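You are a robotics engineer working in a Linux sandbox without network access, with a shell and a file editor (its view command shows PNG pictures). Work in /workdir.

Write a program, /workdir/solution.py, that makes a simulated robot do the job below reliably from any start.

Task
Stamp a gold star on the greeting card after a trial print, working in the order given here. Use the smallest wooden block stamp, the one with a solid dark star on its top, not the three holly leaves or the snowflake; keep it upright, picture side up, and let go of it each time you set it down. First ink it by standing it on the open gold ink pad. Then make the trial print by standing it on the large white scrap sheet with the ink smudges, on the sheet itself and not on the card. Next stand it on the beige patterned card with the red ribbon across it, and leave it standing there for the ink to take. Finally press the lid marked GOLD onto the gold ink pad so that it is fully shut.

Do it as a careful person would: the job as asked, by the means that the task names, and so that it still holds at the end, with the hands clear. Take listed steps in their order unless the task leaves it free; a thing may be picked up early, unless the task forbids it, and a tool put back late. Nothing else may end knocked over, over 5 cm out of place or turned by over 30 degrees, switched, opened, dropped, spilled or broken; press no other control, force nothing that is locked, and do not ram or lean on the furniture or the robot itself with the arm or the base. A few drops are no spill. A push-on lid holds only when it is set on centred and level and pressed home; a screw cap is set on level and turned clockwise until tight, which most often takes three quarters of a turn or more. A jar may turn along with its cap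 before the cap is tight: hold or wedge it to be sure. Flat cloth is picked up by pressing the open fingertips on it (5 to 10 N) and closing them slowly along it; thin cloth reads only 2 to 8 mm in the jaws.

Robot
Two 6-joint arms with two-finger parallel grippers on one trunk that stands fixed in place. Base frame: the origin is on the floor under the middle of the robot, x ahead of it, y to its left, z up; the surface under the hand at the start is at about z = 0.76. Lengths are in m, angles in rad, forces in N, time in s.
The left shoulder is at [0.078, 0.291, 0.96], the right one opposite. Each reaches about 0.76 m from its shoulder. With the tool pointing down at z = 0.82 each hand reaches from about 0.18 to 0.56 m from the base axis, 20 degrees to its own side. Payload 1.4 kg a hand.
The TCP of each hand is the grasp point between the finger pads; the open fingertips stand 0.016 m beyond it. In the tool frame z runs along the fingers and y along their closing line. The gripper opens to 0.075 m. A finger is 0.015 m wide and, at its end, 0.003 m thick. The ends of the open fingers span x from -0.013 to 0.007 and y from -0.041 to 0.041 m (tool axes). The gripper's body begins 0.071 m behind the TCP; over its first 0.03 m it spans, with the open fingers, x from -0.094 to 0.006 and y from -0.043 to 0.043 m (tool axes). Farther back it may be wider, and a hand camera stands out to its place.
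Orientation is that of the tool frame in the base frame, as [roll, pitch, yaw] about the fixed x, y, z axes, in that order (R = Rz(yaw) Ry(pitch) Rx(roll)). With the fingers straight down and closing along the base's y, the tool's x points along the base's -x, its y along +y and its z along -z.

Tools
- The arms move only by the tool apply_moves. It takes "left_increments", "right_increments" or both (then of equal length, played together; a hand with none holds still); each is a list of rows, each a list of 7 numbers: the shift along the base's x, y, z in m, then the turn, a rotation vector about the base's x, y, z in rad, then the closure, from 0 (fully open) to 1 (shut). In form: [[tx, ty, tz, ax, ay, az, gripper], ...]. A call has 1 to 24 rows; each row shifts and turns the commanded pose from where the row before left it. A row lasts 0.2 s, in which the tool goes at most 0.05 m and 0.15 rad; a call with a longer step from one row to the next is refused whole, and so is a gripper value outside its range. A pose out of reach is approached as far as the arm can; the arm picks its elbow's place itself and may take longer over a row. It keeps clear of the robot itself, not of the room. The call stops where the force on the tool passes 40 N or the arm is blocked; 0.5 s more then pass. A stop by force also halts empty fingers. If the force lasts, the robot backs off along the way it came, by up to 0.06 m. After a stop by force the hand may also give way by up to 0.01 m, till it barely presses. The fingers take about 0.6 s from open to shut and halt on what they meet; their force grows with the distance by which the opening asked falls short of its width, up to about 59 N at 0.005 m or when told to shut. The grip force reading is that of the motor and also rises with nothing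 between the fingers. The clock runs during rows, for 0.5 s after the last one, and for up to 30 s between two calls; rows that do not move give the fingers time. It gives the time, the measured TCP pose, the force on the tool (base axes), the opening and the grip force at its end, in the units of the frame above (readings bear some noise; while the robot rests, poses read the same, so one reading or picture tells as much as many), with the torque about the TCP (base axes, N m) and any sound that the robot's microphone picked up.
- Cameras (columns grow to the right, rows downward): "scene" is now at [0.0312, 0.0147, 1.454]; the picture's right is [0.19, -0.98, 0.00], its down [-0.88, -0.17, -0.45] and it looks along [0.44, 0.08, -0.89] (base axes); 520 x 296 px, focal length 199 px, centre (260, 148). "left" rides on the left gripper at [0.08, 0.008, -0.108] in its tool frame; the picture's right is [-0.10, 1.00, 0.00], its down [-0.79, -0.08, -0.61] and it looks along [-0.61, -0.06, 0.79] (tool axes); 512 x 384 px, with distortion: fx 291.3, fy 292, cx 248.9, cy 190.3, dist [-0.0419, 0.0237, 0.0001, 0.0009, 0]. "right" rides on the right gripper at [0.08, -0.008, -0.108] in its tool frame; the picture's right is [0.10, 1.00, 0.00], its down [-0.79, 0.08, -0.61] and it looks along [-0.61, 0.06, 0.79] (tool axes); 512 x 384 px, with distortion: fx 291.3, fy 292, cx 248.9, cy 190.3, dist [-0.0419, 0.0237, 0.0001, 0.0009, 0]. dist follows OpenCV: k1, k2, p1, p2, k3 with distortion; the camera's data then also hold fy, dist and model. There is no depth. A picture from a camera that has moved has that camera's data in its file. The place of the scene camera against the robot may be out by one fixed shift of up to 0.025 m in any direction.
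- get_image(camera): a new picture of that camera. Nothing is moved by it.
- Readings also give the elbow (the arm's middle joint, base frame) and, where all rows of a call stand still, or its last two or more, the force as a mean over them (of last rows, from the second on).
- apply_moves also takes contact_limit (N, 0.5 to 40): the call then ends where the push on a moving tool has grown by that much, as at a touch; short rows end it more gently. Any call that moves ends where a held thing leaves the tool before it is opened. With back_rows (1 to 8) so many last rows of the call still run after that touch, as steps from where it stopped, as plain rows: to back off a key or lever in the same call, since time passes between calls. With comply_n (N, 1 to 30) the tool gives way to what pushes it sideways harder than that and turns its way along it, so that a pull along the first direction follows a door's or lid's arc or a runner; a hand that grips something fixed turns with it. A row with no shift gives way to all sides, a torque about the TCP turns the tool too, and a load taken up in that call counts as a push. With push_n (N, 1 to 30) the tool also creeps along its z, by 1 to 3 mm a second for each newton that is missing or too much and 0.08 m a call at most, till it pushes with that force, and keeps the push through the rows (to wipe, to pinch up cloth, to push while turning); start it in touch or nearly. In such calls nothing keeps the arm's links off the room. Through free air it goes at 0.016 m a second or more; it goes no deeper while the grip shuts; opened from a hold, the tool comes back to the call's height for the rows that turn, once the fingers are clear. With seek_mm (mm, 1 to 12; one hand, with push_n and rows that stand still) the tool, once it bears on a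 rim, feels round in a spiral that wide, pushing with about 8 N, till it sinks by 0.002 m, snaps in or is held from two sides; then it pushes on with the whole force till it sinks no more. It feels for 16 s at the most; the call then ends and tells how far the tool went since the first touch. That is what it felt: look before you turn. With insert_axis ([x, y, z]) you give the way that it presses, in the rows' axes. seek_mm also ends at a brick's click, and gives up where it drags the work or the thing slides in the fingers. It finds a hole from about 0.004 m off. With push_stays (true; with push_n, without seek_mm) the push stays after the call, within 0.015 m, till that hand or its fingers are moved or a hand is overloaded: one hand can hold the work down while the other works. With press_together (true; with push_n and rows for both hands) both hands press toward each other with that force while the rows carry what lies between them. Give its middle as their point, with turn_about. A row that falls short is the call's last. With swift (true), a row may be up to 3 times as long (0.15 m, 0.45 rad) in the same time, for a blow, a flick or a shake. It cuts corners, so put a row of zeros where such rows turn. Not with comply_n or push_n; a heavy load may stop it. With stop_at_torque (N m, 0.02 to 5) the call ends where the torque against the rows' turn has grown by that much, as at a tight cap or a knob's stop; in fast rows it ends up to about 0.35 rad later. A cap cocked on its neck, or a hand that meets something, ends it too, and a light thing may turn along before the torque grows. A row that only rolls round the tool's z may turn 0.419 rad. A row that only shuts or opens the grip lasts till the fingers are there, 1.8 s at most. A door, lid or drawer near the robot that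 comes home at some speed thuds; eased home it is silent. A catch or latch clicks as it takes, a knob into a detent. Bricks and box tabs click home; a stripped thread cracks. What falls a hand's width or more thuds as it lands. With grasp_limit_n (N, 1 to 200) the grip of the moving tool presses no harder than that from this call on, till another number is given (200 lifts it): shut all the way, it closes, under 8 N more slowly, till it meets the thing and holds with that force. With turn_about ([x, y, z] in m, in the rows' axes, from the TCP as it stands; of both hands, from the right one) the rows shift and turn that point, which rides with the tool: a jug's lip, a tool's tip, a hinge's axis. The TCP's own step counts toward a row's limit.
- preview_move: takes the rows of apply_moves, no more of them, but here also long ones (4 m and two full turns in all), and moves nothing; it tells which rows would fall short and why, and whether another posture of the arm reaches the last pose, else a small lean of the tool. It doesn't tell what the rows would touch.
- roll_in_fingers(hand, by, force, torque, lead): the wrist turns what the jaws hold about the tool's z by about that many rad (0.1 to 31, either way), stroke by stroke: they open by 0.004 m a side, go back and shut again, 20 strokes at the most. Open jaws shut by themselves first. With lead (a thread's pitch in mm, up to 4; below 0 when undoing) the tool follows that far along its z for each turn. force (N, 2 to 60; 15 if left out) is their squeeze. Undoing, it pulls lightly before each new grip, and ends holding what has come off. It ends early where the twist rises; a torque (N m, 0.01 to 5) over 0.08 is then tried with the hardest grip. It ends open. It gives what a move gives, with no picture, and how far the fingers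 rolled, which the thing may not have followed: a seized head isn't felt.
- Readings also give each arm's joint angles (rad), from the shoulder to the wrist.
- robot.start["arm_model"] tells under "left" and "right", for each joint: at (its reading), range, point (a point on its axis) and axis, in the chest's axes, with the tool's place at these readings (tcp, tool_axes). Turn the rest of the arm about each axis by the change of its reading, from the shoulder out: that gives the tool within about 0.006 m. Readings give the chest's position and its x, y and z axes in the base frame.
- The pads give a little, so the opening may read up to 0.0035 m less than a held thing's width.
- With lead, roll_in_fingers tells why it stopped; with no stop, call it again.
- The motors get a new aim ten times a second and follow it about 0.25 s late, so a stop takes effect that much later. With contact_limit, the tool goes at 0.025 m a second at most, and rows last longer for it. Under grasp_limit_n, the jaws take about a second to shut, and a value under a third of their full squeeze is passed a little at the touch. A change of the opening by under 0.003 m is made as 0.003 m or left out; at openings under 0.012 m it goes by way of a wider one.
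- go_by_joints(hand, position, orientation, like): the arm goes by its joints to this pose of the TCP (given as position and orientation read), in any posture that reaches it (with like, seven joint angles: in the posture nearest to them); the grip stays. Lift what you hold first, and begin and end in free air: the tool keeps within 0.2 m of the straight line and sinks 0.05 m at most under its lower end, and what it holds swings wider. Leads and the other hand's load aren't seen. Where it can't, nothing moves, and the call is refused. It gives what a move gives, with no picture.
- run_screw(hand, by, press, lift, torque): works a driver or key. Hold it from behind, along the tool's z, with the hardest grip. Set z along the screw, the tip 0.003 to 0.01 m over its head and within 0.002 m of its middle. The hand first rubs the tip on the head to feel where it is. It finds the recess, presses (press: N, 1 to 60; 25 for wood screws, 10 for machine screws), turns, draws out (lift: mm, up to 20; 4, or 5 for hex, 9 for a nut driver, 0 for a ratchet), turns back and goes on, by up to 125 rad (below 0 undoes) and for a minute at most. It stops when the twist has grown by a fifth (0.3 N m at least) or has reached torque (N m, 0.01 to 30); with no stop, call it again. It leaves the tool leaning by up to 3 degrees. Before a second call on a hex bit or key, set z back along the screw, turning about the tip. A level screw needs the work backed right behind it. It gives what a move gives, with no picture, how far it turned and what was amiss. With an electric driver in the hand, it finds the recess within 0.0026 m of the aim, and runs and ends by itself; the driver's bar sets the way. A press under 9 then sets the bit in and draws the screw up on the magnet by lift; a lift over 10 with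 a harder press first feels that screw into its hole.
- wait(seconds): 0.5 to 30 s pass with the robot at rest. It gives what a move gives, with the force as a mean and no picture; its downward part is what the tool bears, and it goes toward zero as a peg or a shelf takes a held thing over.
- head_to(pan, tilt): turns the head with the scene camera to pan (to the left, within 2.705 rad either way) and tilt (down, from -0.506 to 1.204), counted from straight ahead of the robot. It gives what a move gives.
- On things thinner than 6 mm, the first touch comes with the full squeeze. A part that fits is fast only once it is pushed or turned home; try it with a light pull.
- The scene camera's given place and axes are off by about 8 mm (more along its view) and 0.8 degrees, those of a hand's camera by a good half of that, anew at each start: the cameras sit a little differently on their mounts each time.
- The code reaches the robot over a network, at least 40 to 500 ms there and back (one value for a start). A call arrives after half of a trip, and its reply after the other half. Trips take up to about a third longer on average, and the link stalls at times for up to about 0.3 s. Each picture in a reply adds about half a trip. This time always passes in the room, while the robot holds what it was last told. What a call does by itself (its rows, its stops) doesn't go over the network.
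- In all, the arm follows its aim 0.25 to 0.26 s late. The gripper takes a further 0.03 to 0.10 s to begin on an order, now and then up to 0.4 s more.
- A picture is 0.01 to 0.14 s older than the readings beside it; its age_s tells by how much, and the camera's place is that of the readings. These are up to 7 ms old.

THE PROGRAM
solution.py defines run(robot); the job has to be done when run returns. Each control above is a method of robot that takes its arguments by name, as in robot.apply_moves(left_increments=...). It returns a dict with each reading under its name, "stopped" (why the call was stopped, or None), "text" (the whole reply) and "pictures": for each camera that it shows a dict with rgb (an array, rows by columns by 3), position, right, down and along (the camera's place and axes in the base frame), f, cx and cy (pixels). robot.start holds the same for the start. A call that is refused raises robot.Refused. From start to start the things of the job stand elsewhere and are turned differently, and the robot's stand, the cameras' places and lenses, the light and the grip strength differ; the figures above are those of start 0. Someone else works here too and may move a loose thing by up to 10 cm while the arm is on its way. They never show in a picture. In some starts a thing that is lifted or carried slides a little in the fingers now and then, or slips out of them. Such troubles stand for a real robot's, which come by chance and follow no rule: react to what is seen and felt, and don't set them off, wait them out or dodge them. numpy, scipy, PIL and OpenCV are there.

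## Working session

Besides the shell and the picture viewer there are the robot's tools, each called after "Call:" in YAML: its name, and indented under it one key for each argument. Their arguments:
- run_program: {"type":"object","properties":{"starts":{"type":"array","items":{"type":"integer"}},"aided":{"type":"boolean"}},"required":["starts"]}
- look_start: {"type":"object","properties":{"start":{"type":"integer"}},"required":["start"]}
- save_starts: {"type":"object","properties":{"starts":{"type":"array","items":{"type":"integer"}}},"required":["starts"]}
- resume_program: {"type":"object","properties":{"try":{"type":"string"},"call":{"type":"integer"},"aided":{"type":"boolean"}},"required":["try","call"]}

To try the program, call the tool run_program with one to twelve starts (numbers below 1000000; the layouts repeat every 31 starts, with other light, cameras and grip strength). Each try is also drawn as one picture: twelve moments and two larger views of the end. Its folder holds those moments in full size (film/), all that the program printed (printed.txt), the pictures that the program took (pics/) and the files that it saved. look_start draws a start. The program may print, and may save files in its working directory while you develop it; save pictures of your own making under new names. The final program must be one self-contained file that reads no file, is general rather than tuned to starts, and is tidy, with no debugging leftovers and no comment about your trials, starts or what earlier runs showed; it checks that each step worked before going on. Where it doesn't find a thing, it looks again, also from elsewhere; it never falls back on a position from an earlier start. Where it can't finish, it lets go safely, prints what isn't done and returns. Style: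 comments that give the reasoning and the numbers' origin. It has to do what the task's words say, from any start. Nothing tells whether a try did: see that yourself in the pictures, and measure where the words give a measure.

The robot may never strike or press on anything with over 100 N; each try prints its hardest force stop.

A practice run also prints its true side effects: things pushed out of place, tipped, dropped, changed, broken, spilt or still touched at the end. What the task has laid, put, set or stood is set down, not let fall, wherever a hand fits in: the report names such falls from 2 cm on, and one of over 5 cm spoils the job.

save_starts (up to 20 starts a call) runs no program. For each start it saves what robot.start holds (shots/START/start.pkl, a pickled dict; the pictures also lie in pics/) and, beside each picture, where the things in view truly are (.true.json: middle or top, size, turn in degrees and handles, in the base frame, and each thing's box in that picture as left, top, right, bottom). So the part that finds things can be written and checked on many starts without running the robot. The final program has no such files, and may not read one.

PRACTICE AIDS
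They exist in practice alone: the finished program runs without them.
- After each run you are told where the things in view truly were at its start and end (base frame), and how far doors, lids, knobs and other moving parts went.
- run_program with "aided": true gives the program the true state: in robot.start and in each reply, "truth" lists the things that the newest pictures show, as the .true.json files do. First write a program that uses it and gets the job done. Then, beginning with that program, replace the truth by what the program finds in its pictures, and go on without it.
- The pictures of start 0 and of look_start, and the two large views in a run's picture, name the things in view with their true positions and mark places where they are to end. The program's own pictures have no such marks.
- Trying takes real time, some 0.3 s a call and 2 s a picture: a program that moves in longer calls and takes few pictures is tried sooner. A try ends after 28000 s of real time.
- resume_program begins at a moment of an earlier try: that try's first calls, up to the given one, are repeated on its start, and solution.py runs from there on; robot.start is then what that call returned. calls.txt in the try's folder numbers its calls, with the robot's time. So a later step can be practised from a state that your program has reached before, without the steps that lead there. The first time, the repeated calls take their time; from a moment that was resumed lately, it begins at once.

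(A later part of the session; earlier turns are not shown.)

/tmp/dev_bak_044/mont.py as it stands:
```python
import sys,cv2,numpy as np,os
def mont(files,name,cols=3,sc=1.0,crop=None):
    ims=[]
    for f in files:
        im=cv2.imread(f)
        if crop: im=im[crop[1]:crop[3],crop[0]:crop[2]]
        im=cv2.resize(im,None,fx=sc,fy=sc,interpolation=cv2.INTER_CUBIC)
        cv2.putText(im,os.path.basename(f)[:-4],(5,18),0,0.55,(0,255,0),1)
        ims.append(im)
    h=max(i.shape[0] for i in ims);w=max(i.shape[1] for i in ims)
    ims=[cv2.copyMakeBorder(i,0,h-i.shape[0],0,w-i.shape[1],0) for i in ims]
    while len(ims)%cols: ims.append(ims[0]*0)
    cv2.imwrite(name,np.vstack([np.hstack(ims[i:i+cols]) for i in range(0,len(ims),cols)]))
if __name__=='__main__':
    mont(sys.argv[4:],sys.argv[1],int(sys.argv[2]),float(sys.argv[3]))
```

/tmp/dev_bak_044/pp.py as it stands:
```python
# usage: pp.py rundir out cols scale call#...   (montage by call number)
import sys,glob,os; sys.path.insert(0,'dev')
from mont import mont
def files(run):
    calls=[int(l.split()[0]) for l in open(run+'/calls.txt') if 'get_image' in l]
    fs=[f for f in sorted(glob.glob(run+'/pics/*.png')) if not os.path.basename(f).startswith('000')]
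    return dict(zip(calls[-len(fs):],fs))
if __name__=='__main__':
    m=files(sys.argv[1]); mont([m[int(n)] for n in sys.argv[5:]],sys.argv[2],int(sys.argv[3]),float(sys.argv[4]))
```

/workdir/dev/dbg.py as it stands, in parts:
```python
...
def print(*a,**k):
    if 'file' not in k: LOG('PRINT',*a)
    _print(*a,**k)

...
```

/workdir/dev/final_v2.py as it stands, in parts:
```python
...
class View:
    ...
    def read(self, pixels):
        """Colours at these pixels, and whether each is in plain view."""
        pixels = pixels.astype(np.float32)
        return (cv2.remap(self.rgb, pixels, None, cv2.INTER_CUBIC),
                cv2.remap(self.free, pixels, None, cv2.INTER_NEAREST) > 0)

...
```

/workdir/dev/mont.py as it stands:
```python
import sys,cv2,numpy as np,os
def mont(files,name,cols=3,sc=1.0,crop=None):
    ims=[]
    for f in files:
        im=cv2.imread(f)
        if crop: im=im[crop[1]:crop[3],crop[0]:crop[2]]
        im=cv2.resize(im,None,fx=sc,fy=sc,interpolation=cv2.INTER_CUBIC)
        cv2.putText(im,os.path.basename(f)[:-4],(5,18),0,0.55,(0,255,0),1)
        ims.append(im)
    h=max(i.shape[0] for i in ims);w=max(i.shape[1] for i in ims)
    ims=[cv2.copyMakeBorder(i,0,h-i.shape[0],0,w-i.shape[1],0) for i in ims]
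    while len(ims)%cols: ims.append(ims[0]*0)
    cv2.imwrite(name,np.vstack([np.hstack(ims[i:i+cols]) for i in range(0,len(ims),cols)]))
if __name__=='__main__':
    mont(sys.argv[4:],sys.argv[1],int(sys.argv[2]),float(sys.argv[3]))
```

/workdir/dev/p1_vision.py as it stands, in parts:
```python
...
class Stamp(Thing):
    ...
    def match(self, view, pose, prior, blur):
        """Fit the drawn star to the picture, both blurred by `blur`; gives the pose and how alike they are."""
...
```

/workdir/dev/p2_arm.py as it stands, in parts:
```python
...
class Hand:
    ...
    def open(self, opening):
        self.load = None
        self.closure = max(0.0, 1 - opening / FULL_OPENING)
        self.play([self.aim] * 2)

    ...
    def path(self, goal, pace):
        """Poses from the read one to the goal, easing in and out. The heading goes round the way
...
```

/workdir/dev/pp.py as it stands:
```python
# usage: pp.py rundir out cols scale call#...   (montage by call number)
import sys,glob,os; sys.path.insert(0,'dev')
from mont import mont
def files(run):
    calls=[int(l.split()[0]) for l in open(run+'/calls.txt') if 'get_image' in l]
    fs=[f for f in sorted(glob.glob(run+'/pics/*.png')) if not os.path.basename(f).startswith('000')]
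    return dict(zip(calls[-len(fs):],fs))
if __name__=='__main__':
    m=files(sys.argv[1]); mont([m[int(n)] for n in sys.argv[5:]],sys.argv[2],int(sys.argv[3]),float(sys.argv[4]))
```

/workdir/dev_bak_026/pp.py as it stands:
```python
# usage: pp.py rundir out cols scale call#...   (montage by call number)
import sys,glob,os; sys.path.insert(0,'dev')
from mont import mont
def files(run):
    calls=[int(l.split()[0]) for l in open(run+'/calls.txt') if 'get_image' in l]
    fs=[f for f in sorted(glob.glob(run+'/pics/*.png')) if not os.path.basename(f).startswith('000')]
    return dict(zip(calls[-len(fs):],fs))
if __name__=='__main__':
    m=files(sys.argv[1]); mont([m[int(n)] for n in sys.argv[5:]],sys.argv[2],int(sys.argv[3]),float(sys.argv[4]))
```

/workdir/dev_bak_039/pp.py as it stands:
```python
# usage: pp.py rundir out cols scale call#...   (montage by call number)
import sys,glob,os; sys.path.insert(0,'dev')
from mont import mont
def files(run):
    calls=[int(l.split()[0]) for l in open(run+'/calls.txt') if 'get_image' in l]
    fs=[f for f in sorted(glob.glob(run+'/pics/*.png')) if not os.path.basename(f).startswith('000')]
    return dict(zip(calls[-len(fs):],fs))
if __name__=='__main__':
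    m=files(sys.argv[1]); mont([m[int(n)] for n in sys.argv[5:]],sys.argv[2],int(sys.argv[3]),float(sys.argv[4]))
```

```bash
cd /workdir; ls runs/047_start211 runs/047_start211/film; tail -22 runs/047_start211/calls.txt | cut -c1-140; cat > dev/verify.py <<'EOF'
# montage: the first picture after each wait (stamp let go) for each run
import sys,re,cv2,numpy as np;sys.path.insert(0,'dev')
from pp import files
out=sys.argv[1];rows=[]
for run in sys.argv[2:]:
    F=files(run);W=[int(re.match(r'\s*(\d+)',l).group(1)) for l in open(run+'/calls.txt') if 'wait' in l and re.match(r'\s*\d',l)]
    ims=[]
    for w in W[:3]:
        n=min(k for k in F if k>w);im=cv2.imread(F[n])[:260,96:416].copy();im=cv2.resize(im,None,fx=0.8,fy=0.8,interpolation=cv2.INTER_AREA)
        cv2.putText(im,run[-3:]+' #%d'%n,(3,14),0,0.5,(0,255,0),1);ims.append(im)
    print(run,W);rows.append(np.hstack(ims))
if len(rows)%2: rows.append(rows[0]*0)
cv2.imwrite(out,np.vstack([np.hstack(rows[i:i+2]) for i in range(0,len(rows),2)]))
EOF
python3 dev/verify.py view/v.png runs/047_*
```

```text
runs/047_start211:
calls.txt
film
film.png
pics
printed.txt
solution.py

runs/047_start211/film:
00_0s.png
01_18s.png
02_50s.png
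03_67s.png
04_89s.png
05_112s.png
06_139s.png
07_172s.png
08_206s.png
09_249s.png
10_311s.png
11_355s.png
147 299.6 s get_image
148 304.4 s apply_moves
149 308.8 s apply_moves
150 309.2 s get_image
151 311.4 s apply_moves
152 311.8 s get_image
153 315.5 s apply_moves
154 317.4 s apply_moves
155 321.4 s apply_moves
156 325.4 s apply_moves
157 329.3 s apply_moves
158 333.3 s apply_moves
159 336.0 s apply_moves
160 338.1 s apply_moves
161 339.8 s apply_moves
162 341.2 s apply_moves
163 344.6 s apply_moves
164 345.1 s get_image
165 346.0 s get_image
166 347.7 s get_image
167 353.3 s apply_moves
168 355.0 s apply_moves
runs/047_start210 [46, 82, 114]
runs/047_start211 [33, 68, 100]
runs/047_start212 [40, 75, 107]
runs/047_start213 [41, 66, 98]
runs/047_start214 [39, 73, 107]
runs/047_start215 [40, 75, 108]
runs/047_start216 [38, 69, 105]
runs/047_start217 [44, 69, 102]
runs/047_start218 [42, 73, 105]
runs/047_start219 [46, 81, 113]
```

View /workdir/view/v.png

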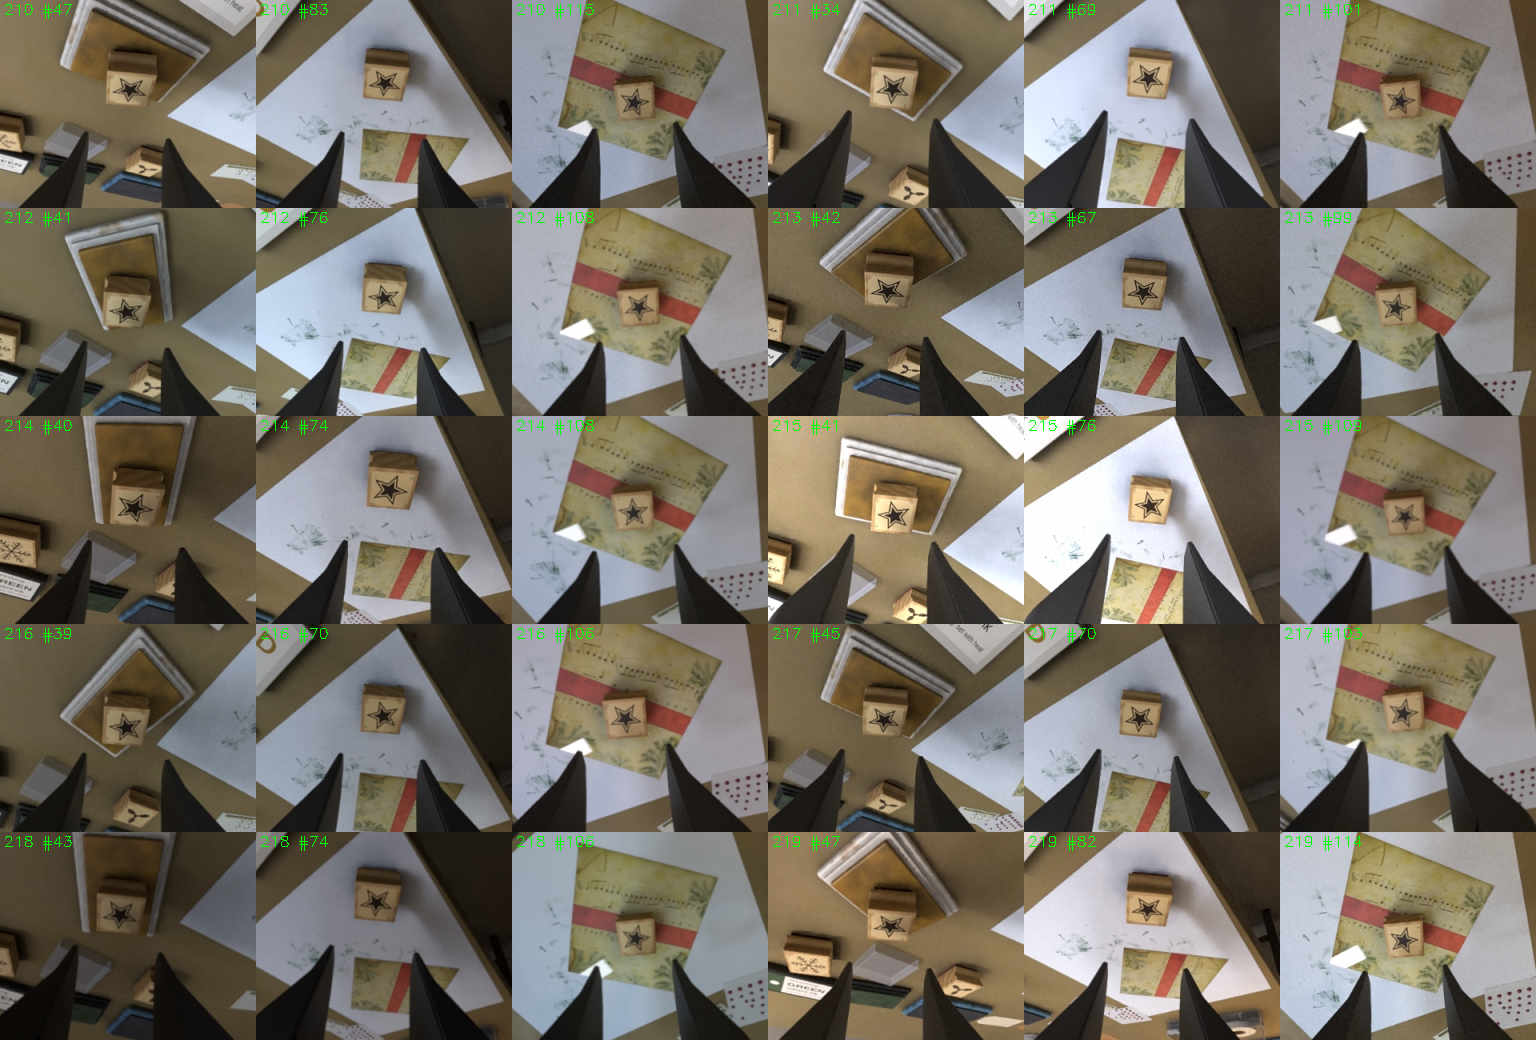

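View /workdir/runs/047_start211/film.png

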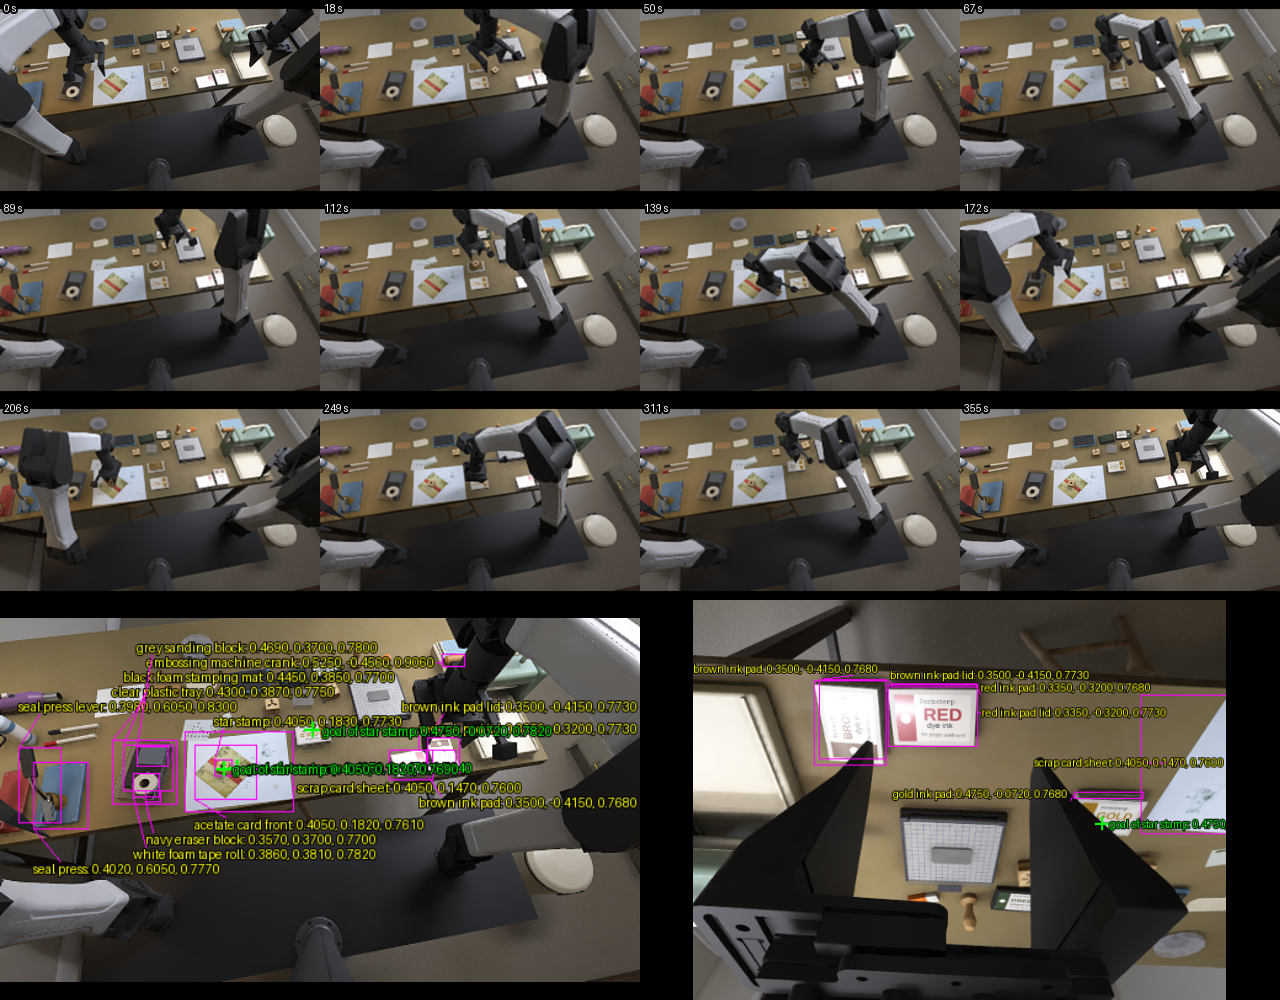

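```bash
cd /workdir && cat > solution.py <<'EOF'
def run(robot):
    seen = {}
    for camera in ("scene", "right"):
        for thing in robot.get_image(camera=camera)["truth"]:
            seen[thing["name"]] = thing
    for name in ("gold ink pad", "gold ink pad lid", "star stamp"):
        t = seen.get(name, {})
        print("PROBE", name, t.get("centre"), t.get("yaw"), t.get("tilt"), t.get("foot_top_z"))
EOF
for r in runs/047_*; do echo $r $(tail -1 $r/calls.txt); done
```

```text
runs/047_start210 175 361.1 s apply_moves
runs/047_start211 168 355.0 s apply_moves
runs/047_start212 165 360.8 s apply_moves
runs/047_start213 157 286.6 s apply_moves
runs/047_start214 173 362.6 s apply_moves
runs/047_start215 169 323.0 s apply_moves
runs/047_start216 174 339.7 s apply_moves
runs/047_start217 172 291.8 s apply_moves
runs/047_start218 167 312.5 s apply_moves
runs/047_start219 176 308.5 s apply_moves
```

Call:
resume_program:
  try: "047_start211"
  call: 168
  aided: true

```text
start 211: the program ran to its end; ended at 357 s after 2 calls; force stops 0; side effects: none; picture: runs/048_start211/film.png
truly, at the start (base frame, m): star stamp middle [0.432, -0.172, 0.772], turned -57.0 degrees; gold ink pad middle [0.48, -0.07, 0.768], turned 90.0 degrees; scrap card sheet middle [0.404, 0.146, 0.76], turned 88.0 degrees; acetate card front middle [0.405, 0.181, 0.761], turned 43.0 degrees; brown ink pad lid middle [0.35, -0.415, 0.773], turned 178.0 degrees; brown ink pad middle [0.35, -0.415, 0.768], turned 178.0 degrees; navy eraser block middle [0.357, 0.37, 0.77], turned 76.0 degrees; white foam tape roll middle [0.386, 0.381, 0.782], turned 77.0 degrees; red ink pad lid middle [0.335, -0.32, 0.773], turned 92.0 degrees; embossing machine crank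 middle [0.525, -0.456, 0.906], turned to 0.0 degrees (shut 0.0, open 360.0); red ink pad middle [0.335, -0.32, 0.768], turned 92.0 degrees; grey sanding block middle [0.469, 0.37, 0.78], turned 78.0 degrees; clear plastic tray middle [0.43, 0.387, 0.775], turned 76.0 degrees; gold border sticker middle [0.547, 0.184, 0.761], turned 108.0 degrees; black foam stamping mat middle [0.445, 0.385, 0.77], turned 77.0 degrees; pearl sticker sheet middle [0.551, 0.257, 0.76], turned 80.0 degrees
truly, at the end (base frame, m): star stamp middle [0.405, 0.183, 0.773], turned -23.0 degrees; gold ink pad middle [0.475, -0.072, 0.768], turned 90.0 degrees; scrap card sheet middle [0.405, 0.147, 0.76], turned 88.0 degrees; acetate card front middle [0.405, 0.182, 0.761], turned 43.0 degrees; red ink pad lid middle [0.335, -0.32, 0.773], turned 92.0 degrees; red ink pad middle [0.335, -0.32, 0.768], turned 92.0 degrees; brown ink pad lid middle [0.35, -0.415, 0.773], turned 178.0 degrees; brown ink pad middle [0.35, -0.415, 0.768], turned 178.0 degrees; navy eraser block middle [0.357, 0.37, 0.77], turned 76.0 degrees; white foam tape roll middle [0.386, 0.381, 0.782], turned 77.0 degrees; seal press lever middle [0.398, 0.605, 0.83], turned to 24.0 degrees (shut 24.0, open 0.0); embossing machine crank middle [0.525, -0.456, 0.906], turned to 0.0 degrees (shut 0.0, open 360.0); clear plastic tray middle [0.43, 0.387, 0.775], turned 76.0 degrees; seal press middle [0.402, 0.605, 0.777], turned 90.0 degrees; black foam stamping mat middle [0.445, 0.385, 0.77], turned 77.0 degrees; grey sanding block middle [0.469, 0.37, 0.78], turned 78.0 degrees
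truly, parts that move: embossing machine crank turns from 0 (shut) to 360 (open) degrees: 0 at the start, 0 to 0 on the way, 0 at the end; seal press lever turns from 24 (shut) to 0 (open) degrees: 24 at the start, 24 to 24 on the way, 24 at the end; stamping platform lid turns from 0 (shut) to 115 (open) degrees: -0.2 at the start, -0.2 to -0.2 on the way, -0.2 at the end
PROBE gold ink pad [0.475, -0.072, 0.768] 90.0 0 [0.76, 0.775]
PROBE gold ink pad lid None None None None
PROBE star stamp [0.405, 0.183, 0.773] -23.0 0 [0.761, 0.785]
```

```bash
cd /workdir && cat > solution.py <<'EOF'
import numpy as np
def run(robot):
    pad = next(t for t in robot.get_image(camera="scene")["truth"] if t["name"] == "gold ink pad")["centre"]
    way = np.array([pad[0] - 0.03, pad[1], 0.93]) - robot.start["right_position"]
    robot.apply_moves(right_increments=[[*map(float, way / 14), 0, 0, 0, 0]] * 14)
    seen = {t["name"]: t for t in robot.get_image(camera="right")["truth"]}
    for name in ("gold ink pad", "gold ink pad lid"):
        t = seen.get(name, {})
        print("PROBE", name, t.get("centre"), t.get("yaw"), t.get("tilt"), t.get("foot_top_z"))
EOF
```

```text
(no output)
```

Call:
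resume_program:
  try: "047_start211"
  call: 168
  aided: true

```text
start 211: the program ran to its end; ended at 360 s after 3 calls; force stops 0; side effects: none; picture: runs/049_start211/film.png
truly, at the start (base frame, m): star stamp middle [0.432, -0.172, 0.772], turned -57.0 degrees; gold ink pad middle [0.48, -0.07, 0.768], turned 90.0 degrees; scrap card sheet middle [0.404, 0.146, 0.76], turned 88.0 degrees; acetate card front middle [0.405, 0.181, 0.761], turned 43.0 degrees; brown ink pad lid middle [0.35, -0.415, 0.773], turned 178.0 degrees; brown ink pad middle [0.35, -0.415, 0.768], turned 178.0 degrees; navy eraser block middle [0.357, 0.37, 0.77], turned 76.0 degrees; white foam tape roll middle [0.386, 0.381, 0.782], turned 77.0 degrees; red ink pad lid middle [0.335, -0.32, 0.773], turned 92.0 degrees; embossing machine crank middle [0.525, -0.456, 0.906], turned to 0.0 degrees (shut 0.0, open 360.0); red ink pad middle [0.335, -0.32, 0.768], turned 92.0 degrees; grey sanding block middle [0.469, 0.37, 0.78], turned 78.0 degrees; clear plastic tray middle [0.43, 0.387, 0.775], turned 76.0 degrees; gold border sticker middle [0.547, 0.184, 0.761], turned 108.0 degrees; black foam stamping mat middle [0.445, 0.385, 0.77], turned 77.0 degrees; pearl sticker sheet middle [0.551, 0.257, 0.76], turned 80.0 degrees
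truly, at the end (base frame, m): star stamp middle [0.405, 0.183, 0.773], turned -23.0 degrees; gold ink pad middle [0.475, -0.072, 0.768], turned 90.0 degrees; scrap card sheet middle [0.405, 0.147, 0.76], turned 88.0 degrees; acetate card front middle [0.405, 0.182, 0.761], turned 43.0 degrees; gold ink pad lid middle [0.475, -0.072, 0.773], turned 90.0 degrees; square stamp block middle [0.61, -0.065, 0.766], turned 81.0 degrees; holly stamp middle [0.59, 0.03, 0.772], turned 90.0 degrees; snowflake stamp middle [0.615, -0.15, 0.772], turned 102.0 degrees; navy eraser block middle [0.357, 0.37, 0.77], turned 76.0 degrees; white foam tape roll middle [0.386, 0.381, 0.782], turned 77.0 degrees; stamping platform lid middle [0.57, -0.29, 0.78], turned to -0.2 degrees (shut 0.0, open 115.0); greeting cling stamp middle [0.575, -0.29, 0.775], turned 90.0 degrees; stamping platform middle [0.57, -0.29, 0.772], turned 90.0 degrees; seal press lever middle [0.398, 0.605, 0.83], turned to 24.0 degrees (shut 24.0, open 0.0); green ink pad middle [0.695, -0.045, 0.768], turned 96.0 degrees; red ink pad lid middle [0.335, -0.32, 0.773], turned 92.0 degrees
truly, parts that move: embossing machine crank turns from 0 (shut) to 360 (open) degrees: 0 at the start, 0 to 0 on the way, 0 at the end; seal press lever turns from 24 (shut) to 0 (open) degrees: 24 at the start, 24 to 24 on the way, 24 at the end; stamping platform lid turns from 0 (shut) to 115 (open) degrees: -0.2 at the start, -0.2 to -0.2 on the way, -0.2 at the end
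PROBE gold ink pad [0.475, -0.072, 0.768] 90.0 0 [0.76, 0.775]
PROBE gold ink pad lid [0.475, -0.072, 0.773] 90.0 0 [0.767, 0.779]
```

Call:
resume_program:
  try: "047_start212"
  call: 165
  aided: true

```text
start 212: the program ran to its end; ended at 366 s after 3 calls; force stops 0; side effects: none; picture: runs/050_start212/film.png
truly, at the start (base frame, m): star stamp middle [0.461, -0.168, 0.772], turned 169.0 degrees; gold ink pad middle [0.494, -0.072, 0.768], turned 47.0 degrees; scrap card sheet middle [0.404, 0.146, 0.76], turned 88.0 degrees; acetate card front middle [0.405, 0.181, 0.761], turned 43.0 degrees; brown ink pad lid middle [0.35, -0.415, 0.773], turned 178.0 degrees; brown ink pad middle [0.35, -0.415, 0.768], turned 178.0 degrees; red ink pad lid middle [0.335, -0.32, 0.773], turned 92.0 degrees; red ink pad middle [0.335, -0.32, 0.768], turned 92.0 degrees; gold border sticker middle [0.547, 0.184, 0.761], turned 108.0 degrees; embossing machine crank middle [0.525, -0.456, 0.906], turned to 0.0 degrees (shut 0.0, open 360.0); gold ink pad lid middle [0.37, -0.07, 0.766], turned 90.0 degrees; gem sticker sheet middle [0.565, 0.188, 0.76], turned 108.0 degrees; pearl sticker sheet middle [0.551, 0.257, 0.76], turned 80.0 degrees; navy eraser block middle [0.357, 0.37, 0.77], turned 76.0 degrees; white foam tape roll middle [0.386, 0.381, 0.782], turned 77.0 degrees; grey sanding block middle [0.469, 0.37, 0.78], turned 78.0 degrees
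truly, at the end (base frame, m): star stamp middle [0.405, 0.182, 0.773], turned -111.0 degrees; gold ink pad middle [0.493, -0.072, 0.768], turned 47.0 degrees; scrap card sheet middle [0.404, 0.146, 0.76], turned 88.0 degrees; acetate card front middle [0.405, 0.181, 0.761], turned 43.0 degrees; gold ink pad lid middle [0.493, -0.072, 0.773], turned 47.0 degrees; square stamp block middle [0.61, -0.065, 0.766], turned 81.0 degrees; holly stamp middle [0.59, 0.03, 0.772], turned 90.0 degrees; snowflake stamp middle [0.615, -0.15, 0.772], turned 102.0 degrees; green ink pad middle [0.695, -0.045, 0.768], turned 96.0 degrees; stamping platform lid middle [0.57, -0.29, 0.78], turned to -0.2 degrees (shut 0.0, open 115.0); greeting cling stamp middle [0.575, -0.29, 0.775], turned 90.0 degrees; stamping platform middle [0.57, -0.29, 0.772], turned 90.0 degrees; navy eraser block middle [0.357, 0.37, 0.77], turned 76.0 degrees; green ink pad lid middle [0.71, -0.155, 0.766], turned 86.0 degrees; white foam tape roll middle [0.386, 0.381, 0.782], turned 77.0 degrees; seal press lever middle [0.398, 0.605, 0.83], turned to 24.0 degrees (shut 24.0, open 0.0)
truly, parts that move: embossing machine crank turns from 0 (shut) to 360 (open) degrees: 0 at the start, 0 to 0 on the way, 0 at the end; tag punch lever turns from 24 (shut) to 0 (open) degrees: 24 at the start, 24 to 24 on the way, 24 at the end; stamping platform lid turns from 0 (shut) to 115 (open) degrees: -0.2 at the start, -0.2 to -0.2 on the way, -0.2 at the end; seal press lever turns from 24 (shut) to 0 (open) degrees: 24 at the start, 24 to 24 on the way, 24 at the end
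PROBE gold ink pad [0.493, -0.072, 0.768] 47.0 0 [0.76, 0.775]
PROBE gold ink pad lid [0.493, -0.072, 0.773] 47.0 0 [0.767, 0.779]
```

Call:
resume_program:
  try: "047_start213"
  call: 157
  aided: true

```text
start 213: the program ran to its end; ended at 290 s after 3 calls; force stops 0; side effects: none; picture: runs/051_start213/film.png
truly, at the start (base frame, m): star stamp middle [0.548, -0.125, 0.772], turned -39.0 degrees; gold ink pad middle [0.477, -0.036, 0.768], turned -12.0 degrees; scrap card sheet middle [0.404, 0.196, 0.76], turned 88.0 degrees; acetate card front middle [0.405, 0.231, 0.761], turned 43.0 degrees; embossing machine crank middle [0.525, -0.406, 0.906], turned to 0.0 degrees (shut 0.0, open 360.0); brown ink pad lid middle [0.35, -0.365, 0.773], turned 178.0 degrees; embossing machine roller middle [0.525, -0.545, 0.824], turned to 0.0 degrees (shut 0.0, open 360.0); brown ink pad middle [0.35, -0.365, 0.768], turned 178.0 degrees; embossing machine middle [0.525, -0.545, 0.849], turned 90.0 degrees; red ink pad lid middle [0.335, -0.27, 0.773], turned 92.0 degrees; red ink pad middle [0.335, -0.27, 0.768], turned 92.0 degrees; gold ink pad lid middle [0.37, -0.02, 0.766], turned 90.0 degrees; embossing machine bed middle [0.65, -0.545, 0.797], slid to 0.0 (shut 0.0, open 0.235); embossing folder middle [0.655, -0.542, 0.805], turned to -0.0 degrees (shut 0.0, open 115.0); navy eraser block middle [0.357, 0.42, 0.77], turned 76.0 degrees; stamping platform lid middle [0.57, -0.24, 0.78], turned to -0.2 degrees (shut 0.0, open 115.0)
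truly, at the end (base frame, m): star stamp middle [0.403, 0.232, 0.773], turned -10.0 degrees; gold ink pad middle [0.478, -0.041, 0.768], turned -12.0 degrees; scrap card sheet middle [0.404, 0.196, 0.76], turned 88.0 degrees; acetate card front middle [0.405, 0.231, 0.761], turned 43.0 degrees; gold ink pad lid middle [0.478, -0.041, 0.773], turned -11.0 degrees; snowflake stamp middle [0.615, -0.1, 0.772], turned 102.0 degrees; square stamp block middle [0.61, -0.015, 0.766], turned 81.0 degrees; holly stamp middle [0.59, 0.08, 0.772], turned 90.0 degrees; stamping platform lid middle [0.57, -0.24, 0.78], turned to -0.2 degrees (shut 0.0, open 115.0); navy eraser block middle [0.357, 0.42, 0.77], turned 76.0 degrees; red ink pad lid middle [0.335, -0.27, 0.773], turned 92.0 degrees; greeting cling stamp middle [0.575, -0.24, 0.775], turned 90.0 degrees; stamping platform middle [0.57, -0.24, 0.772], turned 90.0 degrees; white foam tape roll middle [0.386, 0.431, 0.782], turned 77.0 degrees; red ink pad middle [0.335, -0.27, 0.768], turned 92.0 degrees; seal press lever middle [0.398, 0.655, 0.83], turned to 24.0 degrees (shut 24.0, open 0.0)
truly, parts that move: embossing machine crank turns from 0 (shut) to 360 (open) degrees: 0 at the start, 0 to 0 on the way, 0 at the end; embossing machine roller turns from 0 (shut) to 360 (open) degrees: 0 at the start, 0 to 0 on the way, 0 at the end; embossing machine bed slides from 0 (shut) to 235 (open) mm: 0 at the start, 0 to 0 on the way, 0 at the end; embossing folder turns from 0 (shut) to 115 (open) degrees: -0 at the start, -0 to -0 on the way, -0 at the end; stamping platform lid turns from 0 (shut) to 115 (open) degrees: -0.2 at the start, -0.2 to -0.2 on the way, -0.2 at the end; seal press lever turns from 24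 (shut) to 0 (open) degrees: 24 at the start, 24 to 24 on the way, 24 at the end
PROBE gold ink pad [0.478, -0.041, 0.768] -12.0 0 [0.76, 0.775]
PROBE gold ink pad lid [0.478, -0.041, 0.773] -11.0 0 [0.767, 0.779]
```

Call:
resume_program:
  try: "047_start214"
  call: 173
  aided: true

```text
start 214: the program ran to its end; ended at 368 s after 3 calls; force stops 0; side effects: none; picture: runs/052_start214/film.png
truly, at the start (base frame, m): star stamp middle [0.499, -0.176, 0.772], turned -1.0 degrees; gold ink pad middle [0.501, -0.081, 0.768], turned 28.0 degrees; scrap card sheet middle [0.404, 0.146, 0.76], turned 88.0 degrees; acetate card front middle [0.405, 0.181, 0.761], turned 43.0 degrees; brown ink pad lid middle [0.35, -0.415, 0.773], turned 178.0 degrees; brown ink pad middle [0.35, -0.415, 0.768], turned 178.0 degrees; gold ink pad lid middle [0.37, -0.07, 0.766], turned 90.0 degrees; red ink pad lid middle [0.335, -0.32, 0.773], turned 92.0 degrees; red ink pad middle [0.335, -0.32, 0.768], turned 92.0 degrees; embossing machine crank middle [0.525, -0.456, 0.906], turned to 0.0 degrees (shut 0.0, open 360.0); gold border sticker middle [0.547, 0.184, 0.761], turned 108.0 degrees; navy eraser block middle [0.357, 0.37, 0.77], turned 76.0 degrees; gem sticker sheet middle [0.565, 0.188, 0.76], turned 108.0 degrees; white foam tape roll middle [0.386, 0.381, 0.782], turned 77.0 degrees; holly stamp middle [0.59, 0.03, 0.772], turned 90.0 degrees; pearl sticker sheet middle [0.551, 0.257, 0.76], turned 80.0 degrees
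truly, at the end (base frame, m): star stamp middle [0.407, 0.183, 0.773], turned 73.0 degrees; gold ink pad middle [0.495, -0.082, 0.768], turned 28.0 degrees; scrap card sheet middle [0.406, 0.149, 0.76], turned 88.0 degrees; acetate card front middle [0.406, 0.183, 0.761], turned 43.0 degrees; gold ink pad lid middle [0.495, -0.082, 0.773], turned 28.0 degrees; snowflake stamp middle [0.615, -0.15, 0.772], turned 102.0 degrees; square stamp block middle [0.61, -0.065, 0.766], turned 81.0 degrees; holly stamp middle [0.59, 0.03, 0.772], turned 90.0 degrees; stamping platform lid middle [0.57, -0.29, 0.78], turned to -0.2 degrees (shut 0.0, open 115.0); greeting cling stamp middle [0.575, -0.29, 0.775], turned 90.0 degrees; stamping platform middle [0.57, -0.29, 0.772], turned 90.0 degrees; navy eraser block middle [0.357, 0.37, 0.77], turned 76.0 degrees; white foam tape roll middle [0.386, 0.381, 0.782], turned 77.0 degrees; red ink pad lid middle [0.335, -0.32, 0.773], turned 92.0 degrees; seal press lever middle [0.398, 0.605, 0.83], turned to 24.0 degrees (shut 24.0, open 0.0); red ink pad middle [0.335, -0.32, 0.768], turned 92.0 degrees
truly, parts that move: embossing machine crank turns from 0 (shut) to 360 (open) degrees: 0 at the start, 0 to 0 on the way, 0 at the end; stamping platform lid turns from 0 (shut) to 115 (open) degrees: -0.2 at the start, -0.2 to -0.2 on the way, -0.2 at the end; embossing machine roller turns from 0 (shut) to 360 (open) degrees: 0 at the start, 0 to 0 on the way, 0 at the end; seal press lever turns from 24 (shut) to 0 (open) degrees: 24 at the start, 24 to 24 on the way, 24 at the end
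PROBE gold ink pad [0.495, -0.082, 0.768] 28.0 0 [0.76, 0.775]
PROBE gold ink pad lid [0.495, -0.082, 0.773] 28.0 0 [0.767, 0.779]
```

Call:
resume_program:
  try: "047_start215"
  call: 169
  aided: true

```text
start 215: the program ran to its end; ended at 327 s after 3 calls; force stops 0; side effects: none; picture: runs/053_start215/film.png
truly, at the start (base frame, m): star stamp middle [0.438, -0.177, 0.772], turned -155.0 degrees; gold ink pad middle [0.481, -0.079, 0.768], turned -69.0 degrees; scrap card sheet middle [0.404, 0.146, 0.76], turned 88.0 degrees; acetate card front middle [0.405, 0.181, 0.761], turned 43.0 degrees; brown ink pad lid middle [0.35, -0.415, 0.773], turned 178.0 degrees; brown ink pad middle [0.35, -0.415, 0.768], turned 178.0 degrees; red ink pad lid middle [0.335, -0.32, 0.773], turned 92.0 degrees; red ink pad middle [0.335, -0.32, 0.768], turned 92.0 degrees; gold ink pad lid middle [0.37, -0.07, 0.766], turned 90.0 degrees; embossing machine crank middle [0.525, -0.456, 0.906], turned to 0.0 degrees (shut 0.0, open 360.0); gold border sticker middle [0.547, 0.184, 0.761], turned 108.0 degrees; navy eraser block middle [0.357, 0.37, 0.77], turned 76.0 degrees; gem sticker sheet middle [0.565, 0.188, 0.76], turned 108.0 degrees; white foam tape roll middle [0.386, 0.381, 0.782], turned 77.0 degrees; embossing machine roller middle [0.525, -0.595, 0.824], turned to 0.0 degrees (shut 0.0, open 360.0); embossing machine middle [0.525, -0.595, 0.849], turned 90.0 degrees
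truly, at the end (base frame, m): star stamp middle [0.403, 0.183, 0.773], turned -108.0 degrees; gold ink pad middle [0.477, -0.08, 0.768], turned -69.0 degrees; scrap card sheet middle [0.404, 0.146, 0.76], turned 88.0 degrees; acetate card front middle [0.405, 0.181, 0.761], turned 43.0 degrees; gold ink pad lid middle [0.477, -0.08, 0.773], turned 111.0 degrees; square stamp block middle [0.61, -0.065, 0.766], turned 81.0 degrees; snowflake stamp middle [0.615, -0.15, 0.772], turned 102.0 degrees; holly stamp middle [0.59, 0.03, 0.772], turned 90.0 degrees; stamping platform lid middle [0.57, -0.29, 0.78], turned to -0.2 degrees (shut 0.0, open 115.0); navy eraser block middle [0.357, 0.37, 0.77], turned 76.0 degrees; greeting cling stamp middle [0.575, -0.29, 0.775], turned 90.0 degrees; stamping platform middle [0.57, -0.29, 0.772], turned 90.0 degrees; white foam tape roll middle [0.386, 0.381, 0.782], turned 77.0 degrees; seal press lever middle [0.398, 0.605, 0.83], turned to 24.0 degrees (shut 24.0, open 0.0); green ink pad middle [0.695, -0.045, 0.768], turned 96.0 degrees; red ink pad lid middle [0.335, -0.32, 0.773], turned 92.0 degrees
truly, parts that move: embossing machine crank turns from 0 (shut) to 360 (open) degrees: 0 at the start, 0 to 0 on the way, 0 at the end; embossing machine roller turns from 0 (shut) to 360 (open) degrees: 0 at the start, 0 to 0 on the way, 0 at the end; stamping platform lid turns from 0 (shut) to 115 (open) degrees: -0.2 at the start, -0.2 to -0.2 on the way, -0.2 at the end; seal press lever turns from 24 (shut) to 0 (open) degrees: 24 at the start, 24 to 24 on the way, 24 at the end
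PROBE gold ink pad [0.477, -0.08, 0.768] -69.0 0 [0.76, 0.775]
PROBE gold ink pad lid [0.477, -0.08, 0.773] 111.0 0 [0.767, 0.779]
```

Call:
resume_program:
  try: "047_start217"
  call: 172
  aided: true

```text
start 217: the program ran to its end; ended at 296 s after 3 calls; force stops 0; side effects: none; picture: runs/054_start217/film.png
truly, at the start (base frame, m): star stamp middle [0.544, -0.174, 0.772], turned -86.0 degrees; gold ink pad middle [0.462, -0.063, 0.768], turned 97.0 degrees; scrap card sheet middle [0.404, 0.146, 0.76], turned 88.0 degrees; acetate card front middle [0.405, 0.181, 0.761], turned 43.0 degrees; brown ink pad lid middle [0.35, -0.415, 0.773], turned 178.0 degrees; brown ink pad middle [0.35, -0.415, 0.768], turned 178.0 degrees; embossing machine crank middle [0.525, -0.456, 0.906], turned to 0.0 degrees (shut 0.0, open 360.0); embossing machine roller middle [0.525, -0.595, 0.824], turned to 0.0 degrees (shut 0.0, open 360.0); embossing machine middle [0.525, -0.595, 0.849], turned 90.0 degrees; red ink pad lid middle [0.335, -0.32, 0.773], turned 92.0 degrees; red ink pad middle [0.335, -0.32, 0.768], turned 92.0 degrees; gold ink pad lid middle [0.37, -0.07, 0.766], turned 90.0 degrees; navy eraser block middle [0.357, 0.37, 0.77], turned 76.0 degrees; white foam tape roll middle [0.386, 0.381, 0.782], turned 77.0 degrees; embossing machine bed middle [0.65, -0.595, 0.797], slid to 0.0 (shut 0.0, open 0.235); embossing folder middle [0.655, -0.592, 0.805], turned to -0.0 degrees (shut 0.0, open 115.0)
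truly, at the end (base frame, m): star stamp middle [0.408, 0.182, 0.773], turned -21.0 degrees; gold ink pad middle [0.459, -0.065, 0.768], turned 98.0 degrees; scrap card sheet middle [0.404, 0.146, 0.76], turned 88.0 degrees; acetate card front middle [0.405, 0.182, 0.761], turned 43.0 degrees; gold ink pad lid middle [0.459, -0.065, 0.773], turned 97.0 degrees; square stamp block middle [0.61, -0.065, 0.766], turned 81.0 degrees; holly stamp middle [0.59, 0.03, 0.772], turned 90.0 degrees; snowflake stamp middle [0.615, -0.15, 0.772], turned 102.0 degrees; navy eraser block middle [0.357, 0.37, 0.77], turned 76.0 degrees; white foam tape roll middle [0.386, 0.381, 0.782], turned 77.0 degrees; seal press lever middle [0.398, 0.605, 0.83], turned to 24.0 degrees (shut 24.0, open 0.0); stamping platform lid middle [0.57, -0.29, 0.78], turned to -0.2 degrees (shut 0.0, open 115.0); greeting cling stamp middle [0.575, -0.29, 0.775], turned 90.0 degrees; stamping platform middle [0.57, -0.29, 0.772], turned 90.0 degrees; red ink pad lid middle [0.335, -0.32, 0.773], turned 92.0 degrees; green ink pad middle [0.695, -0.045, 0.768], turned 96.0 degrees
truly, parts that move: embossing machine crank turns from 0 (shut) to 360 (open) degrees: 0 at the start, 0 to 0 on the way, 0 at the end; embossing machine roller turns from 0 (shut) to 360 (open) degrees: 0 at the start, 0 to 0 on the way, 0 at the end; embossing machine bed slides from 0 (shut) to 235 (open) mm: 0 at the start, 0 to 0 on the way, 0 at the end; embossing folder turns from 0 (shut) to 115 (open) degrees: -0 at the start, -0 to -0 on the way, -0 at the end; stamping platform lid turns from 0 (shut) to 115 (open) degrees: -0.2 at the start, -0.2 to -0.2 on the way, -0.2 at the end; seal press lever turns from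 24 (shut) to 0 (open) degrees: 24 at the start, 24 to 24 on the way, 24 at the end; tag punch lever turns from 24 (shut) to 0 (open) degrees: 24 at the start, 24 to 24 on the way, 24 at the end
PROBE gold ink pad [0.459, -0.065, 0.768] 98.0 0 [0.76, 0.775]
PROBE gold ink pad lid [0.459, -0.065, 0.773] 97.0 0 [0.767, 0.779]
```

Call:
resume_program:
  try: "047_start218"
  call: 167
  aided: true

```text
start 218: the program ran to its end; ended at 317 s after 3 calls; force stops 0; side effects: none; picture: runs/055_start218/film.png
truly, at the start (base frame, m): star stamp middle [0.374, -0.236, 0.772], turned -67.0 degrees; gold ink pad middle [0.496, -0.112, 0.768], turned 23.0 degrees; scrap card sheet middle [0.404, 0.096, 0.76], turned 88.0 degrees; acetate card front middle [0.405, 0.131, 0.761], turned 43.0 degrees; gold ink pad lid middle [0.37, -0.12, 0.766], turned 90.0 degrees; red ink pad lid middle [0.335, -0.37, 0.773], turned 92.0 degrees; red ink pad middle [0.335, -0.37, 0.768], turned 92.0 degrees; navy eraser block middle [0.357, 0.32, 0.77], turned 76.0 degrees; stamping platform lid middle [0.57, -0.34, 0.78], turned to -0.2 degrees (shut 0.0, open 115.0); white foam tape roll middle [0.386, 0.331, 0.782], turned 77.0 degrees; gold border sticker middle [0.547, 0.134, 0.761], turned 108.0 degrees; snowflake stamp middle [0.615, -0.2, 0.772], turned 102.0 degrees; greeting cling stamp middle [0.575, -0.34, 0.775], turned 90.0 degrees; stamping platform middle [0.57, -0.34, 0.772], turned 90.0 degrees; square stamp block middle [0.61, -0.115, 0.766], turned 81.0 degrees; gem sticker sheet middle [0.565, 0.138, 0.76], turned 108.0 degrees
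truly, at the end (base frame, m): star stamp middle [0.406, 0.135, 0.773], turned -28.0 degrees; gold ink pad middle [0.496, -0.11, 0.768], turned 23.0 degrees; scrap card sheet middle [0.405, 0.098, 0.76], turned 88.0 degrees; acetate card front middle [0.406, 0.132, 0.761], turned 43.0 degrees; gold ink pad lid middle [0.496, -0.11, 0.773], turned 22.0 degrees; square stamp block middle [0.61, -0.115, 0.766], turned 81.0 degrees; holly stamp middle [0.59, -0.02, 0.772], turned 90.0 degrees; snowflake stamp middle [0.615, -0.2, 0.772], turned 102.0 degrees; seal press lever middle [0.398, 0.555, 0.83], turned to 24.0 degrees (shut 24.0, open 0.0); green ink pad middle [0.695, -0.095, 0.768], turned 96.0 degrees; stamping platform lid middle [0.57, -0.34, 0.78], turned to -0.2 degrees (shut 0.0, open 115.0); greeting cling stamp middle [0.575, -0.34, 0.775], turned 90.0 degrees; stamping platform middle [0.57, -0.34, 0.772], turned 90.0 degrees; navy eraser block middle [0.357, 0.32, 0.77], turned 76.0 degrees; green ink pad lid middle [0.71, -0.205, 0.766], turned 86.0 degrees; white foam tape roll middle [0.386, 0.331, 0.782], turned 77.0 degrees
truly, parts that move: stamping platform lid turns from 0 (shut) to 115 (open) degrees: -0.2 at the start, -0.2 to -0.2 on the way, -0.2 at the end; embossing machine crank turns from 0 (shut) to 360 (open) degrees: 0 at the start, 0 to 0 on the way, 0 at the end; seal press lever turns from 24 (shut) to 0 (open) degrees: 24 at the start, 24 to 24 on the way, 24 at the end; tag punch lever turns from 24 (shut) to 0 (open) degrees: 24 at the start, 24 to 24 on the way, 24 at the end
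PROBE gold ink pad [0.496, -0.11, 0.768] 23.0 0 [0.76, 0.775]
PROBE gold ink pad lid [0.496, -0.11, 0.773] 22.0 0 [0.767, 0.779]
```

```bash
cd /workdir && cp solution.py dev/probe.py && cp dev/final_v2.py solution.py && cmp solution.py runs/047_start210/solution.py && echo restored
```

```text
restored
```

```bash
cd /workdir && cmp solution.py dev/final_v2.py && echo identical && python3 -c "import ast;ast.parse(open('solution.py').read());print('parses')" && wc -l solution.py && grep -nE "open\(|truth|pickle|imwrite|\.save\(" solution.py
```

```text
identical
parses
1451 solution.py
777:    def open(self, opening):
1167:        grip.hand.open(thing.grip_opening)
1201:        hand.open(hand.load.grip_opening)
1260:            hand.open(max(hand.opening + 0.008, 0.02))
1316:        hand.open(FULL_OPENING)
1336:        hand.open(FULL_OPENING)
1350:            hand.open(FULL_OPENING)
1412:        self.hand.open(FULL_OPENING)
```

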